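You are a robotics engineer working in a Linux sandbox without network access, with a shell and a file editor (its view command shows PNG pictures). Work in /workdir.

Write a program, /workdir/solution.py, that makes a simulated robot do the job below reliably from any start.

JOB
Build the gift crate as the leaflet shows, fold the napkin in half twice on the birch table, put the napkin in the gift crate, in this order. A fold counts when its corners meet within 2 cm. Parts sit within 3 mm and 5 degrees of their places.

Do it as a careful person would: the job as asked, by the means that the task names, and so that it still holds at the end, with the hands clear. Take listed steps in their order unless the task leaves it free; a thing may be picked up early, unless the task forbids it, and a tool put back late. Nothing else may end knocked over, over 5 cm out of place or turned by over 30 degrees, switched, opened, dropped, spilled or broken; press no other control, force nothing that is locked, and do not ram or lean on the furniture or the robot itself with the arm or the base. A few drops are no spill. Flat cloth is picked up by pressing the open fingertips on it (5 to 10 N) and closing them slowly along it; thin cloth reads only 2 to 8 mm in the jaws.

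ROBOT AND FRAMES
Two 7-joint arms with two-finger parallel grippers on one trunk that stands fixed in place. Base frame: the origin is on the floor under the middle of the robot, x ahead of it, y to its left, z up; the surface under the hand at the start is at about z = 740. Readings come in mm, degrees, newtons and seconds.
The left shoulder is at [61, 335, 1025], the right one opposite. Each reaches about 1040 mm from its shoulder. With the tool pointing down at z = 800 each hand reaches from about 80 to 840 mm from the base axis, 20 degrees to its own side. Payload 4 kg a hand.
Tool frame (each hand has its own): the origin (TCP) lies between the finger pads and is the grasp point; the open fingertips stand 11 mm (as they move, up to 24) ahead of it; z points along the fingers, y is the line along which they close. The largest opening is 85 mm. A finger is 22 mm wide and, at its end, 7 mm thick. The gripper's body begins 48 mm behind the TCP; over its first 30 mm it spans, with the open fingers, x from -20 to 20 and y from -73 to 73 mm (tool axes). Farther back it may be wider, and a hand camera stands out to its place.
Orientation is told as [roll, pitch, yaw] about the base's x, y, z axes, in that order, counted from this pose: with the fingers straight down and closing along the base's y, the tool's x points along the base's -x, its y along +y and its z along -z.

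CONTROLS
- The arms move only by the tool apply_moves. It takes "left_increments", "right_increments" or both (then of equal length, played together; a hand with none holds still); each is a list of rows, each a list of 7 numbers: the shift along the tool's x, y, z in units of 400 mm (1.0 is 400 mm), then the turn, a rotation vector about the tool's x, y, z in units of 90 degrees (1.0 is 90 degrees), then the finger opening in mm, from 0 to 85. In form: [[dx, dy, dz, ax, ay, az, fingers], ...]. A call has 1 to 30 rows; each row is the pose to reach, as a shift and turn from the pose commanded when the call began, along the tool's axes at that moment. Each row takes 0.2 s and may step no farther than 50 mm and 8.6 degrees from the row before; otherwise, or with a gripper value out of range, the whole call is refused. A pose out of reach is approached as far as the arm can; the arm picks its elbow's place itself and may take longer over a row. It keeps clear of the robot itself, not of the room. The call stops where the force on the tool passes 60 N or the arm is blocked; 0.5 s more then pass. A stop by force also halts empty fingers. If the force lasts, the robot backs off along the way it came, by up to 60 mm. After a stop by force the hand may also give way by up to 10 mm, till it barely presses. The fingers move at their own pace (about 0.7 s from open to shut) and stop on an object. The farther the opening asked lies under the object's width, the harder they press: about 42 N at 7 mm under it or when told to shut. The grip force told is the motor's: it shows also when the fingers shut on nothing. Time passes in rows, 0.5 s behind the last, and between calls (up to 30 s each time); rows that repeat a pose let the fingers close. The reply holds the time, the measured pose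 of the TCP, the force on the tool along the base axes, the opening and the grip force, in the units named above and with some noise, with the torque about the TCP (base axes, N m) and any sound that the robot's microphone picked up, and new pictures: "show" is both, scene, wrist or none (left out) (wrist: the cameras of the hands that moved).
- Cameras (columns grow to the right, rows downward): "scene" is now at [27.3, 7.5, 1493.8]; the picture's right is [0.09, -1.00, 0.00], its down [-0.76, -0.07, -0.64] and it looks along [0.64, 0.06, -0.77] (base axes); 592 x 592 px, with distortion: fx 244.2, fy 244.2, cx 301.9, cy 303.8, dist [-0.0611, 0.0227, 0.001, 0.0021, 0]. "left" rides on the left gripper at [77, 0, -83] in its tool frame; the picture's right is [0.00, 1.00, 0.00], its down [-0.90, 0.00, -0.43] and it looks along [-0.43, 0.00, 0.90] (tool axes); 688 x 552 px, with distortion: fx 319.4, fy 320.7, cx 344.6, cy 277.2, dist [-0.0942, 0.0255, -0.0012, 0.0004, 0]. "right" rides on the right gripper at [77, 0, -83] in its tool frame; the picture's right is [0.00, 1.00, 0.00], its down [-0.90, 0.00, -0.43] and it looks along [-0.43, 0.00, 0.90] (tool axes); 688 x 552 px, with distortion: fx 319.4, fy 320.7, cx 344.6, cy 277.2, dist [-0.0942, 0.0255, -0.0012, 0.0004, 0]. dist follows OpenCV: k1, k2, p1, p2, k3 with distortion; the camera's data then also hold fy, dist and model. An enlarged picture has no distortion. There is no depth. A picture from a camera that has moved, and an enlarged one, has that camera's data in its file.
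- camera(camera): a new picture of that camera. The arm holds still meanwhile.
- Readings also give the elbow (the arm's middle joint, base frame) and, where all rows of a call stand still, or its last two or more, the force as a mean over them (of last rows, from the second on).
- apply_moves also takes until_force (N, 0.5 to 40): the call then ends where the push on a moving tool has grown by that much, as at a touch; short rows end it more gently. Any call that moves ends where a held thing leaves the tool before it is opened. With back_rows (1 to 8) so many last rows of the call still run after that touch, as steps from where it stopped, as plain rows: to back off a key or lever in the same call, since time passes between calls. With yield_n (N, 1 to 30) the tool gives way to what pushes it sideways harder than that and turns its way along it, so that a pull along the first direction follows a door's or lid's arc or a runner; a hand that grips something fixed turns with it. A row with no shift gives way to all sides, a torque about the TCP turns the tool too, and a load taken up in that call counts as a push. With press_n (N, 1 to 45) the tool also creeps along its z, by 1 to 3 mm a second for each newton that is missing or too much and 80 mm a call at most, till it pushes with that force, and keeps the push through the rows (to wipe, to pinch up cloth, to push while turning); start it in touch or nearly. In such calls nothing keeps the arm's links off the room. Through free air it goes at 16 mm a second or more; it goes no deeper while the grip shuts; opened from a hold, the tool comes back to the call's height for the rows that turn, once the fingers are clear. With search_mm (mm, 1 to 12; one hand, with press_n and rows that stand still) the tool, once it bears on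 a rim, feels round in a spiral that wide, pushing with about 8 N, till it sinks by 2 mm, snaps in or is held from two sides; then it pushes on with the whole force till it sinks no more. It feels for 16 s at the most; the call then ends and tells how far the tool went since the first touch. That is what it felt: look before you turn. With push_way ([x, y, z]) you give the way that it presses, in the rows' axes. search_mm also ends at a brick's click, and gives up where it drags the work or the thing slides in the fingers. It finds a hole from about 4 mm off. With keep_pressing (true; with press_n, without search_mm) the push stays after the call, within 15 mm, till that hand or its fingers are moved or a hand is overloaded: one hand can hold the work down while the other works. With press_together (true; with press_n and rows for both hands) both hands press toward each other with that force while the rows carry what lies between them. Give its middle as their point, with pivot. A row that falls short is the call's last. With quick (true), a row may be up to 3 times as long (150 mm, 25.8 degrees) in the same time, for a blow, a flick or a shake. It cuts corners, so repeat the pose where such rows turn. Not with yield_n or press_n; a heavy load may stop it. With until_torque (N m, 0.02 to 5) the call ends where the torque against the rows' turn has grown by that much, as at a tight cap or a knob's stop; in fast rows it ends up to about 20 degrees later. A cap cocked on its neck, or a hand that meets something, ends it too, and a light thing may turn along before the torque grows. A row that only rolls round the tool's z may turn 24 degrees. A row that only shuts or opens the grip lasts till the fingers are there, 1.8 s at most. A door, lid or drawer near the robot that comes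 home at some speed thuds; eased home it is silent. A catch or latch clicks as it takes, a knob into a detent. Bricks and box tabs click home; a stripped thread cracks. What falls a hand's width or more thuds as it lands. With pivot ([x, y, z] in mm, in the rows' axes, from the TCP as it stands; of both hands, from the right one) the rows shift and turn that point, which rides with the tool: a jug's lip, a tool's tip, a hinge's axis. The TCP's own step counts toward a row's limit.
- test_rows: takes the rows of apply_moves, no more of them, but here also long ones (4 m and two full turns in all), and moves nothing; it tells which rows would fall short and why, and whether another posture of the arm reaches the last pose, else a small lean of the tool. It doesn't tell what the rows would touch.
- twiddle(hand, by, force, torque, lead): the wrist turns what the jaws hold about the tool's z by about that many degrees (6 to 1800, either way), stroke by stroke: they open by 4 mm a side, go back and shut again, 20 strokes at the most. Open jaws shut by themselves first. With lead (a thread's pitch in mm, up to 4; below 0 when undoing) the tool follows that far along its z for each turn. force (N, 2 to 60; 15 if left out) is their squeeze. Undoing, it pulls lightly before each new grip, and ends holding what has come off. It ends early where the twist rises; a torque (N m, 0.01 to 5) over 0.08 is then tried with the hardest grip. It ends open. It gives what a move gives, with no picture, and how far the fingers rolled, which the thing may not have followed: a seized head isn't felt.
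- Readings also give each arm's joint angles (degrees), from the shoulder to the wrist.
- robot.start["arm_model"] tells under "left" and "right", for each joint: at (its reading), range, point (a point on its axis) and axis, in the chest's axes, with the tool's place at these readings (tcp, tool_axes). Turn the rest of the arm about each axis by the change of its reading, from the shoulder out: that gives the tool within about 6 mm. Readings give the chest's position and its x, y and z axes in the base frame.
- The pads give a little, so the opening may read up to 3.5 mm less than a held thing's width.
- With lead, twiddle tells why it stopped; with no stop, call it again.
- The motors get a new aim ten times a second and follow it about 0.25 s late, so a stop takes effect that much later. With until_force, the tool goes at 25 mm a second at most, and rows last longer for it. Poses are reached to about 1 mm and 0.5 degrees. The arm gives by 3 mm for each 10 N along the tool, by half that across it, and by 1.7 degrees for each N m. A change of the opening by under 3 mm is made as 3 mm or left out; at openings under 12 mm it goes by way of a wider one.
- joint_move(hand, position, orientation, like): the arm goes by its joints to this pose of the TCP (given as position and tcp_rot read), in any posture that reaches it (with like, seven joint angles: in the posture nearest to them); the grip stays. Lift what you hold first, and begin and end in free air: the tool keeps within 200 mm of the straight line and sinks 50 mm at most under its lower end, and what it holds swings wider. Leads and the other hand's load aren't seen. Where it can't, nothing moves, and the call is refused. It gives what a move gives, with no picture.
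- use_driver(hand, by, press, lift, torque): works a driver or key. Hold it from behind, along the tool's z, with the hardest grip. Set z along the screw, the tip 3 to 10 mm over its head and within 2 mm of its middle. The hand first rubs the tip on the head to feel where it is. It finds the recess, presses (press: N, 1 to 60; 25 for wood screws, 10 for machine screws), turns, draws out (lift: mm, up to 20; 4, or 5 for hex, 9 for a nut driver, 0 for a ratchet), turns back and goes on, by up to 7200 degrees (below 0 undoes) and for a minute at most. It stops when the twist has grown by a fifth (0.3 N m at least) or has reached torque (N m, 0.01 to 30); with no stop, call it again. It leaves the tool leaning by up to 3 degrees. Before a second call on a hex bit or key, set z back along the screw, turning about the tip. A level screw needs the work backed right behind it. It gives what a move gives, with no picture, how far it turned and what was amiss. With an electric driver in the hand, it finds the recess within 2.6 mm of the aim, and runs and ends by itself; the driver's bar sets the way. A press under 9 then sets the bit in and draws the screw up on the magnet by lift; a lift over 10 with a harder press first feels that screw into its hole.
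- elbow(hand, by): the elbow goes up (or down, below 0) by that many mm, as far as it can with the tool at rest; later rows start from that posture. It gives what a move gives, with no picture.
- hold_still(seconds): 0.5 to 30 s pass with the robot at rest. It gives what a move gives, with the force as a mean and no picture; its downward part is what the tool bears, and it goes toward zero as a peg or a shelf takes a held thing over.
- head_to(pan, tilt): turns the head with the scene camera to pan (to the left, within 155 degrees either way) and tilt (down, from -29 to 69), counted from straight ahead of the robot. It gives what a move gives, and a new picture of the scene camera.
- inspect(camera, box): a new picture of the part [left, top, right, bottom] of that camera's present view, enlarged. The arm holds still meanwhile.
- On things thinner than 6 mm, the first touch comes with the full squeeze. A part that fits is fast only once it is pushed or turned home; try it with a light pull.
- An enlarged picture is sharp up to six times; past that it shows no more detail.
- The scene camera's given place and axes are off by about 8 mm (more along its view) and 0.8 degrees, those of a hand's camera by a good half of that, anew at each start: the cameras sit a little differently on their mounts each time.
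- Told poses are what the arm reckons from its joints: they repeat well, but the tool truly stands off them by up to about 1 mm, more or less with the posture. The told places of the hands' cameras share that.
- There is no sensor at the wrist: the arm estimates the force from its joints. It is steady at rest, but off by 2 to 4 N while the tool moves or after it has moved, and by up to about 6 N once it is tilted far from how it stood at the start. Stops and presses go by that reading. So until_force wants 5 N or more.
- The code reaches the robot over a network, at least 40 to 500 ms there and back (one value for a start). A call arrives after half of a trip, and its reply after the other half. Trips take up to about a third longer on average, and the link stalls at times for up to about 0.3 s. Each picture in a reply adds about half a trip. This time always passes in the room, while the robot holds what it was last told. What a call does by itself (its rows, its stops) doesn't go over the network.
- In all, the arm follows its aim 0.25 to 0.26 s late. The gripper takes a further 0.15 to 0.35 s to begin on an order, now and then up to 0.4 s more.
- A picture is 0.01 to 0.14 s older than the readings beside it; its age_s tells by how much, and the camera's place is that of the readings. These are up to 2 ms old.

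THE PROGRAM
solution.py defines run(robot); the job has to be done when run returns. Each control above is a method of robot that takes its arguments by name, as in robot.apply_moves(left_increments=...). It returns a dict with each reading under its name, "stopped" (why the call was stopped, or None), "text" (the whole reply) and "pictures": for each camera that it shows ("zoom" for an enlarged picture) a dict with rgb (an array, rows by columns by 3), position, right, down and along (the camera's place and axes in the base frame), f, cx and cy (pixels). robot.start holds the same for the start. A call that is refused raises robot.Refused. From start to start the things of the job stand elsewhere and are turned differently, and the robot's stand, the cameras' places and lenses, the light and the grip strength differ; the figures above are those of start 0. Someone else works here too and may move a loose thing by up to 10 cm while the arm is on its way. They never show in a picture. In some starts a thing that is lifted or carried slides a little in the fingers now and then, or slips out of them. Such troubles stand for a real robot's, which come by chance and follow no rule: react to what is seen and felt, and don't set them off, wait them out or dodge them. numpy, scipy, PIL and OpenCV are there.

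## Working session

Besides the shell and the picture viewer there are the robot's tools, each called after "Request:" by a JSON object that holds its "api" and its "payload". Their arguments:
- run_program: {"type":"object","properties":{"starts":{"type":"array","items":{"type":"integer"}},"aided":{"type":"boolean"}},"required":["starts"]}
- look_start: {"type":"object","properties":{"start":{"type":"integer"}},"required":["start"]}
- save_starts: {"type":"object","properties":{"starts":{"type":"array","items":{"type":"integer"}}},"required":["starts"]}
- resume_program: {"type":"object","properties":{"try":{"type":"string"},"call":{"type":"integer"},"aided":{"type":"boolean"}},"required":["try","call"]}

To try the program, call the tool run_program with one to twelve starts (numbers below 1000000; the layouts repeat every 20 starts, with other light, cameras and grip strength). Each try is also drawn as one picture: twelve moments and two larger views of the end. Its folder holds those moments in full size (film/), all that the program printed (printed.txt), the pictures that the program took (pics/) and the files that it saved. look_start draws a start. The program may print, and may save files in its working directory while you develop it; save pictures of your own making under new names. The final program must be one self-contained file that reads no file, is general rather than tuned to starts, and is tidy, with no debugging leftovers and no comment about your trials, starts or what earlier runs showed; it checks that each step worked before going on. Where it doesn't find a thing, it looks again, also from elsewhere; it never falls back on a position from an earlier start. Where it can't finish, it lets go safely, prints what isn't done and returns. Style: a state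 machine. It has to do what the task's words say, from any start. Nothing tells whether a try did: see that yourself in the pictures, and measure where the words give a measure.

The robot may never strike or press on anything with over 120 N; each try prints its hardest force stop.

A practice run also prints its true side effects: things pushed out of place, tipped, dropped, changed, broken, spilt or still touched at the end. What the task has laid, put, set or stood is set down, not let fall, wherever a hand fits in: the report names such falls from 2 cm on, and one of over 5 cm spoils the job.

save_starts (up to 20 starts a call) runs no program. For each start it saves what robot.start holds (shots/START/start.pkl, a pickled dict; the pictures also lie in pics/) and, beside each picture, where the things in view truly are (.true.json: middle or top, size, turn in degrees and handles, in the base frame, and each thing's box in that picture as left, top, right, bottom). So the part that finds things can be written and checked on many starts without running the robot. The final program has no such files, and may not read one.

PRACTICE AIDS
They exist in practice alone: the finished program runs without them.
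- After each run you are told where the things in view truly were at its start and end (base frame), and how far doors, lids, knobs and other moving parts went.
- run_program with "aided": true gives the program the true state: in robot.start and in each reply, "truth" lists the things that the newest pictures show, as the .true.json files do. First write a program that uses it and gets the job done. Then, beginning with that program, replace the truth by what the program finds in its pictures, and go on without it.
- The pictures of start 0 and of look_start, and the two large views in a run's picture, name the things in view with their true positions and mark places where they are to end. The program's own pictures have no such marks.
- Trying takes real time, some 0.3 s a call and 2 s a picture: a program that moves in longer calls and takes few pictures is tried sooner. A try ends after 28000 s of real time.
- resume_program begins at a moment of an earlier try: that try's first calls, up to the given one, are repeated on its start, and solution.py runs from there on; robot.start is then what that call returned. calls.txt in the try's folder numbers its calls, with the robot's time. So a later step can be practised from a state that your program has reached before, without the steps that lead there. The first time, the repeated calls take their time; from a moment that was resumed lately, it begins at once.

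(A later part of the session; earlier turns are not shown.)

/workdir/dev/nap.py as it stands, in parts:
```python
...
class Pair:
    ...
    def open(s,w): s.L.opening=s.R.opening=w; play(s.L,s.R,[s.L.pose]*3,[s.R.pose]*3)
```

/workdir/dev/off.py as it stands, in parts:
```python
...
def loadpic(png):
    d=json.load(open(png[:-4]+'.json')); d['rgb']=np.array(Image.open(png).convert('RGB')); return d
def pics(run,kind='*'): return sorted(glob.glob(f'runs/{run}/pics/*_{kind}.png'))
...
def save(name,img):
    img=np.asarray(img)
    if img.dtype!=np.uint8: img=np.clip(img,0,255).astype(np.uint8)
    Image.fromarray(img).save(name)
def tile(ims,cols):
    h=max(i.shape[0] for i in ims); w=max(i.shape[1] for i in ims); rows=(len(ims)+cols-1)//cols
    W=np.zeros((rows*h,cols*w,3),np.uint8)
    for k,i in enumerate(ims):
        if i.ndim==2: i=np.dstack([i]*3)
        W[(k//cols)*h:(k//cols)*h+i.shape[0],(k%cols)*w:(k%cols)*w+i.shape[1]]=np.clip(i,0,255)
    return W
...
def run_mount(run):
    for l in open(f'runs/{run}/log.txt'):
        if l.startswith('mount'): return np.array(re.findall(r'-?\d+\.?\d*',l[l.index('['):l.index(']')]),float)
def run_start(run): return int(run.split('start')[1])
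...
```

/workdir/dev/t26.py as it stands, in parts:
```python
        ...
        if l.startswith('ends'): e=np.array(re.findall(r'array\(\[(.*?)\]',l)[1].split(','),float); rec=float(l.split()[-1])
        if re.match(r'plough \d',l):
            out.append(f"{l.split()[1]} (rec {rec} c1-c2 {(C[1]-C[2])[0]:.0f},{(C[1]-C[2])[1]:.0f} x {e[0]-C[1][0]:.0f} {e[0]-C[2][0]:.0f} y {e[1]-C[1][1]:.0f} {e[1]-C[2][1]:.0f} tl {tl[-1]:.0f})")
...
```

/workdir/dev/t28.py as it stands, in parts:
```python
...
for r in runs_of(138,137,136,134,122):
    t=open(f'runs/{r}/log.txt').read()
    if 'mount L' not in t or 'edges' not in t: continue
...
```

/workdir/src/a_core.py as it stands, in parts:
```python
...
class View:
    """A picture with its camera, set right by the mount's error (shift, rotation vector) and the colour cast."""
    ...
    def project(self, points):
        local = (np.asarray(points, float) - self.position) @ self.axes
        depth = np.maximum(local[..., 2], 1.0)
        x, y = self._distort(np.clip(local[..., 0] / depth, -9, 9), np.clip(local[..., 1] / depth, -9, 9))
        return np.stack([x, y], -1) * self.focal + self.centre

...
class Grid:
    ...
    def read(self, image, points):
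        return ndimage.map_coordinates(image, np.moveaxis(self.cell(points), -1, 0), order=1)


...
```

View /workdir/v/a.png

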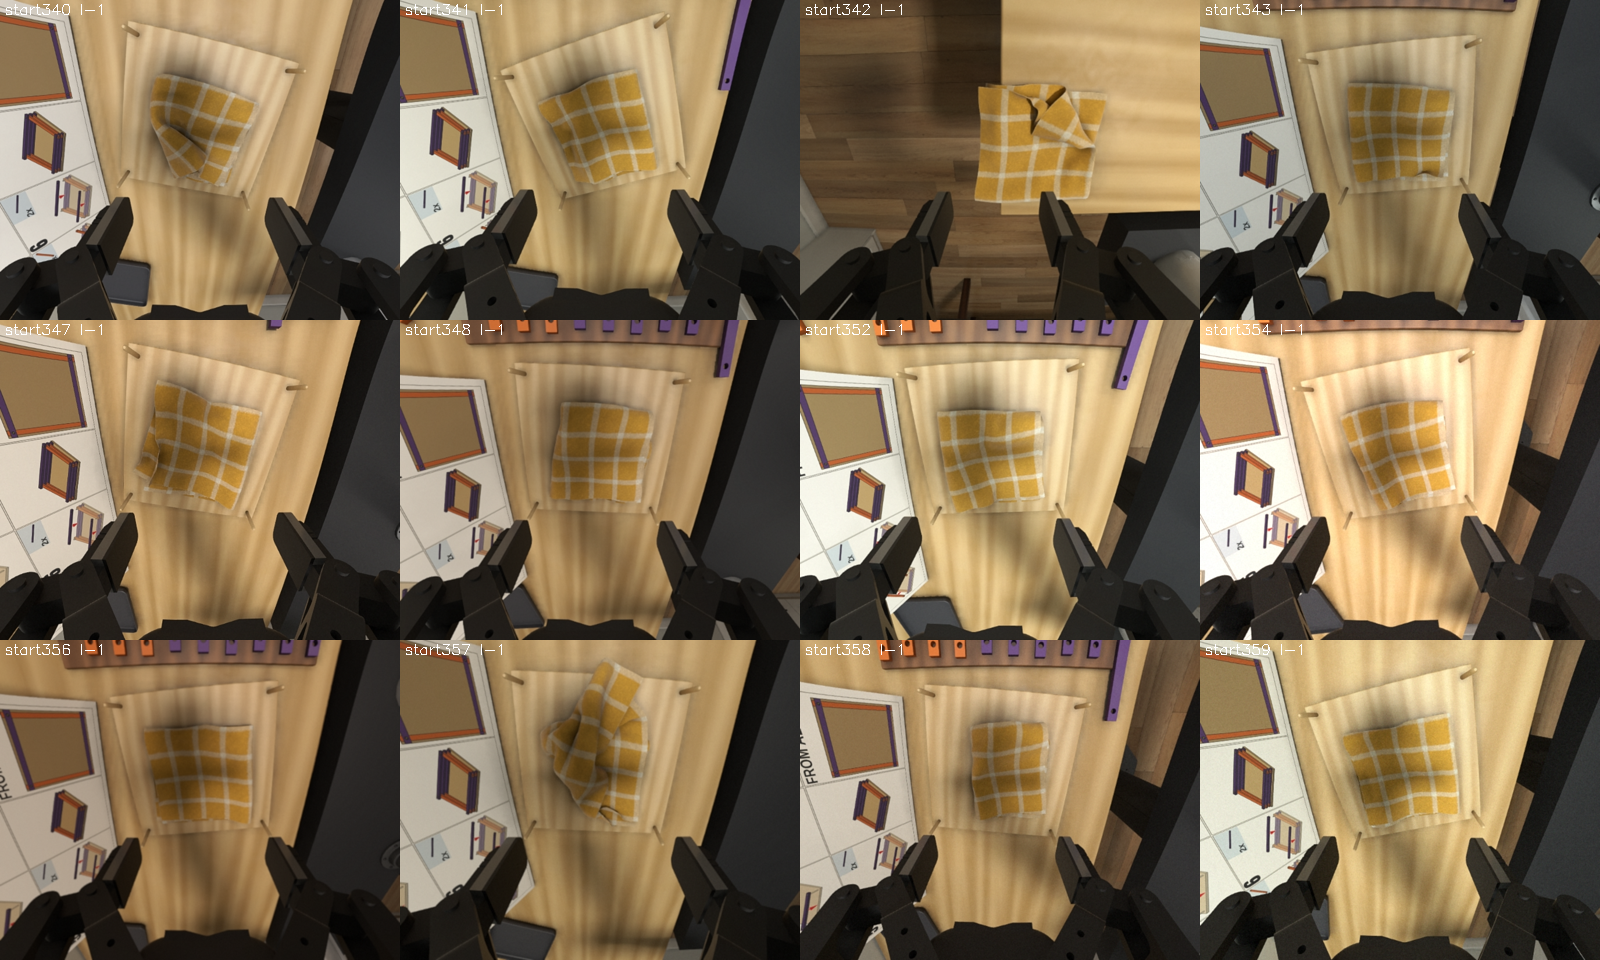

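```bash
cd /workdir; cat > dev/t29.py <<'F'
import glob,re,ast,sys,numpy as np
T=lambda l: np.array(ast.literal_eval(re.search(r'T(\[\[.*?\]\])',l).group(1)),float)
for n in sys.argv[1].split(','):
  rows=[]
  for p in sorted(glob.glob(f'runs/{n}_*/log.txt')):
    L=open(p).read().split('\n'); st=None; H=None
    for i,l in enumerate(L):
        if l.startswith('- '): st=l[2:]
        if l.startswith('survey') and 'T[[' in l:
            if st=='pinch_middle': C=T(l)
            if st=='pinch_half' and H is None: H=T(l); break
        if l.startswith('pinch at'): P=np.array(ast.literal_eval(l[9:]))
        if l.startswith('pinch ['): w=l.split(']')[0][7:]
        if l.startswith('carried'): last=l
    if H is None: continue
    a=(C[0]+C[3])[:2]/2; b=(C[1]+C[2])[:2]/2; u=(a-b)/np.linalg.norm(a-b); v=np.array([u[1],-u[0]])
    sp=float(last.split(']')[0].split()[-1])
    r=[*(H[0]-H[3])[:2],*(H[1]-H[2])[:2],(P[1]-b)@u,(P[1]-b)@v,np.linalg.norm(C[0]-C[3]),np.linalg.norm(P[0]-P[1]),sp]; rows.append(r)
    print(p[5:8],p[14:17],'L %.0f,%.0f R %.0f,%.0f  in %.0f ah %.0f len %.0f span %.0f %.0f'%tuple(r),w)
  print('median',np.median(rows,0).round(1))
F
python3 dev/t29.py 134,136,138,139; for s in 342 357 358; do echo == $s; awk '/^- slide_to_edge/{f=1} f' runs/139_start$s/log.txt | grep "^slid\|^faces\|^edge\|^overh\|^hang\|^INT\|^down" | cut -c1-190 | head -7; grep "^edges" runs/139_start$s/log.txt; done; grep "^pinch \|^carried" runs/139_start343/log.txt | cut -c1-200
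```

```text
134 280 L 1,-5 R 1,-1  in 17 ah -5 len 311 span 277 284 2.0, 2.4
134 281 L 0,4 R -5,4  in 17 ah -4 len 314 span 277 284 2.0, 2.0
134 282 L 5,1 R -5,3  in 17 ah -5 len 275 span 277 284 2.0, 1.6
134 283 L 2,2 R -6,3  in 14 ah -6 len 277 span 277 283 2.1, 1.6
134 284 L -2,7 R -3,3  in 8 ah -12 len 231 span 278 284 1.7, 2.9
134 285 L -2,4 R 0,2  in 11 ah -7 len 223 span 278 284 1.7, 2.4
134 286 L 1,1 R -2,0  in 14 ah -5 len 264 span 278 284 1.9, 1.9
134 288 L 3,2 R -3,5  in 15 ah -5 len 279 span 277 284 2.0, 2.0
134 289 L 1,3 R -3,3  in 16 ah -4 len 313 span 276 284 2.3, 2.1
134 290 L 0,3 R -1,4  in 17 ah -6 len 252 span 275 283 1.7, 1.9
134 291 L 1,-1 R 0,-2  in 15 ah -5 len 277 span 276 284 2.4, 2.4
median [  1.    2.   -3.    3.   15.3  -5.3 276.7 276.6 284. ]
136 287 L 4,2 R -1,1  in 13 ah -6 len 240 span 276 284 2.4, 2.4
136 294 L -1,0 R -2,6  in 15 ah -4 len 284 span 276 284 1.9, 1.9
136 298 L -5,-5 R 14,0  in 17 ah -8 len 249 span 274 282 1.9, 4.3
136 299 L -1,3 R -4,8  in 16 ah -5 len 277 span 276 284 2.1, 3.8
136 300 L -2,-2 R 1,1  in 16 ah -5 len 313 span 276 284 2.1, 4.0
136 302 L 0,3 R -6,2  in 15 ah -3 len 285 span 276 284 2.0, 2.0
136 303 L 1,2 R -3,-2  in 17 ah -5 len 315 span 277 284 1.9, 2.4
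median [ -1.    2.   -2.    1.   15.8  -5.1 284.  276.2 284. ]
138 316 L 4,5 R -5,5  in 16 ah -2 len 275 span 273 281 2.1, 2.1
138 317 L 0,1 R -2,5  in 20 ah -1 len 316 span 275 281 2.3, 2.1
138 319 L -1,-3 R 0,3  in 20 ah -2 len 275 span 273 281 2.0, 2.3
138 320 L -1,2 R -1,3  in 19 ah -1 len 310 span 274 281 1.8, 2.4
138 321 L -3,2 R 0,3  in 18 ah -0 len 313 span 274 281 2.9, 2.5
138 322 L -2,2 R -2,5  in 17 ah -1 len 311 span 276 281 2.0, 2.0
138 323 L 6,3 R 0,4  in 19 ah -2 len 244 span 274 281 2.4, 2.4
138 332 L 0,2 R -2,2  in 17 ah -1 len 279 span 273 280 2.0, 2.0
138 333 L 0,3 R -1,4  in 20 ah -2 len 278 span 274 281 2.0, 2.0
138 335 L -1,1 R -1,4  in 18 ah -2 len 280 span 273 281 2.0, 2.0
138 336 L 0,6 R -5,7  in 16 ah -0 len 279 span 274 281 2.3, 1.9
median [  0.    2.   -1.    4.   18.4  -1.1 279.4 274.  281. ]
139 340 L -1,1 R -2,5  in 21 ah -2 len 314 span 276 281 1.9, 1.9
139 341 L 1,2 R -2,1  in 20 ah -1 len 314 span 273 281 2.1, 2.1
139 342 L 2,4 R -3,8  in 17 ah -2 len 286 span 278 281 2.0, 4.1
139 343 L 7,10 R -25,12  in 21 ah -3 len 261 span 273 281 1.9, 1.9
139 347 L -1,5 R -1,7  in 16 ah -0 len 312 span 277 281 2.0, 2.3
139 348 L 0,2 R -2,2  in 17 ah -2 len 277 span 271 278 1.9, 1.9
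139 352 L -1,4 R -1,7  in 17 ah -2 len 274 span 278 281 2.0, 2.4
139 354 L 0,2 R -3,6  in 17 ah -1 len 268 span 274 281 2.0, 2.0
139 356 L 0,3 R -2,3  in 17 ah 1 len 281 span 274 281 2.4, 2.4
139 357 L 3,4 R 0,8  in 17 ah -0 len 264 span 281 281 2.4, 2.4
139 358 L -2,0 R -2,-2  in 19 ah -4 len 309 span 265 272 2.0, 2.4
139 359 L -5,4 R -6,5  in 18 ah -0 len 284 span 274 281 2.0, 2.0
median [  0.    3.5  -2.    5.5  17.5  -1.4 282.9 274.  281. ]
== 342
slid [324. 665. 812.] T[[390, 708, 720], [397, 708, 718], [394, 716, 733], [386, 705, 716]] d03=6 d12=17 all=22
overhang 23.832425854249777
overhang 23.408733558393465
overhang 23.763405713993848
overhang 23.485868950043482
overhang 23.747421859828137
overhang 23.24026896238911
edges 198.0 693.5 335
== 357
slid [322. 566. 811.] T[[394, 606, 721], [393, 609, 716], [392, 616, 721], [388, 605, 717]] d03=7 d12=9 all=12
overhang 31.829860819543683
faces 4.3 [0.81 4.31 2.75] [1.6, 1.2, 3.1] T[[383, 629, 737], [378, 634, 735], [383, 637, 753], [388, 603, 708]] d03=39 d12=19 all=57
hang 3.1 T[[385, 520, 944], [383, 523, 950], [385, 515, 958], [365, 542, 741]] d03=205 d12=11 all=220
hang 3.1 T[[330, -217, 960], [332, -211, 971], [333, -199, 977], [347, -218, 755]] d03=206 d12=13 all=223
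down 3.1 T[[337, -44, 779], [341, -40, 785], [343, -26, 789], [350, -213, 752]] d03=172 d12=15 all=191
edges 199.0 593.5 313.5
== 358
slid [431. 497. 812.] T[[516, 546, 743], [515, 548, 743], [503, 548, 747], [516, 541, 743]] d03=5 d12=13 all=15
overhang 25.981263993128778
INTERRUPTED stopped in row 6 (left hand): the force on the tool passed its limit at 60 N (the readings are from after the stop); the commanded pose is now the measured one
slid [429. 496. 812.] T[[515, 548, 743], [514, 551, 743], [501, 551, 748], [515, 544, 742]] d03=4 d12=14 all=17
overhang 27.651624170716218
faces 2.8 [-0.11 -6.23  9.7 ] [-0.1, -0.7, 2.6] T[[514, 535, 749], [512, 537, 754], [501, 535, 760], [514, 531, 746]] d03=5 d12=13 all=20
hang 2.8 T[[514, 433, 949], [514, 422, 953], [500, 402, 952], [512, 438, 944]] d03=7 d12=24 all=39
edges 305.0 523.5 243.5
pinch at [[380.3, 443.9], [380.7, 170.7]]
pinch [1.9, 1.9] T[[289, 454, 741], [241, 146, 741], [526, 148, 742], [522, 469, 741]] d03=233 d12=285 all=428
carried [381. 308. 811.  90. 281.] [1.9, 1.9] [-1.9, 1.2] T[[279, 463, 741], [265, 152, 741], [495, 148, 742], [489, 466, 741]] d03=210 d12=230 all=386
carried [381. 308. 926.  90. 281.] [1.9, 1.9] [-0.6, 2.1] T[[382, 465, 787], [370, 149, 781], [396, 143, 792], [388, 460, 780]] d03=10 d12=29 all=322
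carried [190. 230. 925.  90. 281.] [1.9, 1.9] [-3.0, 2.9] T[[190, 387, 786], [182, 71, 780], [204, 65, 792], [198, 379, 779]] d03=13 d12=26 all=322
carried [467. 230. 746.  90. 281.] [1.9, 1.9] [-1.9, 1.5] 
```

```bash
cd /workdir; python3 - <<'F'
import glob,re,collections
R=collections.defaultdict(list)
for p in sorted(glob.glob('runs/1[1-3]?_*/log.txt')):
    L=open(p).read().split('\n')
    for i,l in enumerate(L):
        m=re.match(r'plough (\d+\.\d)',l)
        if m and 'all=3' in l:
            w=float(m.group(1)); nxt=[x for x in L[i+1:i+4] if x.startswith('over') or x.startswith('QUARTER')]
            if len(nxt)==2 and 'all=' in nxt[1]:
                pa=[x for x in L[i+3:i+12] if x.startswith('patted') and 'all=' in x]
                R[min(int(w*2)/2,6)].append(f"{p[5:8]}:{w}>{nxt[0].split()[1]}={nxt[1].split('all=')[1]}"+(f"/{pa[0].split('all=')[1]}" if pa else ''))
for k in sorted(R): print(k,' '.join(R[k]))
F
rm -f v/a.png; python3 - <<'F'
exec(open('/workdir/dev/off.py').read())
import ast
ims=[]
for r in ('138_start319','138_start322','138_start333','139_start348','139_start356','138_start321','138_start323','138_start332'):
    # scene picture right after the first plough: first scene picture whose truth has the fingers near; pick by order in log
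    L=open(f'runs/{r}/log.txt').read().split('\n'); k=0
    for l in L:
        if re.match(r'plough \d',l): break
        if 'T[[' in l and not l.startswith('survey'): k+=1
    tip=np.array(re.findall(r'-?\d+\.?\d*',l[l.index('['):l.index(']')]),float)
    S=pics(r,'scene'); off=len(S)-sum(1 for x in L if ('T[[' in x or x.endswith('unseen')) and not x.startswith(('survey','END','ERR')) and 'ERR' not in x)
    v=View(loadpic(S[off+k])); x,y=v.project(tip).astype(int); ims.append(cv2.resize(v.rgb[y-32:y+32,x-32:x+32],(384,384),interpolation=cv2.INTER_CUBIC))
save('v/a.png',tile(ims,4))
F
```

```text
2.0 111:2.0>2.0=199/202 111:2.4>2.4=25/25
2.5 111:2.5>1.9=24/19 111:2.8>2.8=10/13 112:2.8>2.8=39/39 112:2.8>2.1=29/29 112:2.8>2.4=15/11 131:2.9>2.9=18/16 131:2.8>2.8=53/43 134:2.9>2.4=14/14 136:2.7>2.3=12/13 138:2.7>2.7=14/14 138:2.8>2.8=15/12 138:2.8>2.8=12/11 138:2.9>2.9=16/12
3.0 111:3.1>3.1=18/16 112:3.2>2.9=40/37 112:3.2>2.4=16/9 113:3.2>3.2=17/13 122:3.2>3.2=18/10 131:3.2>3.2=16/14 134:3.1>3.1=15/11 134:3.2>3.2=15/11 134:3.2>3.2=16/12 137:3.1>2.9=16/16 137:3.2>3.2=18/14 137:3.2>3.2=18/16 137:3.2>2.7=16/16 139:3.4>2.3=36/34 139:3.1>2.7=43/36 139:3.1>2.9=38/25 139:3.3>3.3=16/10 139:3.2>2.8=12/12 139:3.1>2.9=11/8
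3.5 111:3.6>3.6=21/22 111:3.8>3.8=18/11 111:3.6>3.6=22/15 111:3.6>3.6=20/16 112:3.5>3.5=23/15 112:3.6>3.6=17/17 113:3.7>3.7=19/13 113:3.9>3.9=19/14 113:3.5>3.5=21/13 122:3.5>3.5=17/11 122:3.6>3.6=28/15 122:3.6>3.6=15/10 122:3.6>3.2=31/33 131:3.5>2.3=28/28 134:3.6>3.6=18/12 134:3.7>3.7=14/10 134:3.6>3.1=17/12 136:3.6>3.2=17/10 136:3.5>3.5=18/13 137:3.6>3.6=16/15 137:3.8>3.8=15/12 137:3.8>3.5=19/14 138:3.5>2.9=14/9 138:3.5>3.5=17/10 138:3.5>3.5=16/10 139:3.9>3.9=15/8
4.0 112:4.4>4.1=18/19 113:4.3>4.0=23/25 113:4.0>3.6=19/15 113:4.0>4.0=20/15 113:4.3>4.3=18/13 131:4.0>4.0=14/8 134:4.1>4.1=15/10 134:4.3>4.0=14/13 134:4.4>3.7=22/19 134:4.3>4.3=18/11 136:4.0>4.0=13/10 136:4.0>3.6=15/12 137:4.0>4.0=17/11 137:4.4>4.4=16/14 137:4.4>4.0=17/11 137:4.0>3.6=13/12 138:4.0>3.6=17/10 139:4.3>3.7=15/7 139:4.4>4.4=20/10 139:4.3>2.6=17/10 139:4.4>4.0=19/17
4.5 111:4.8>4.4=17/12 111:4.7>4.7=22/22 111:4.9>4.3=21/22 112:4.8>2.5=18/17 113:4.5>4.0=17/11 113:4.7>4.7=18/13 122:4.8>4.0=14/10 122:4.5>4.5=16/11 136:4.5>2.4=16/15 137:4.7>4.3=15/12 138:4.8>2.5=27/16 138:4.7>2.3=15/15 138:4.6>4.2=18/14 139:4.8>2.0=23/11
```

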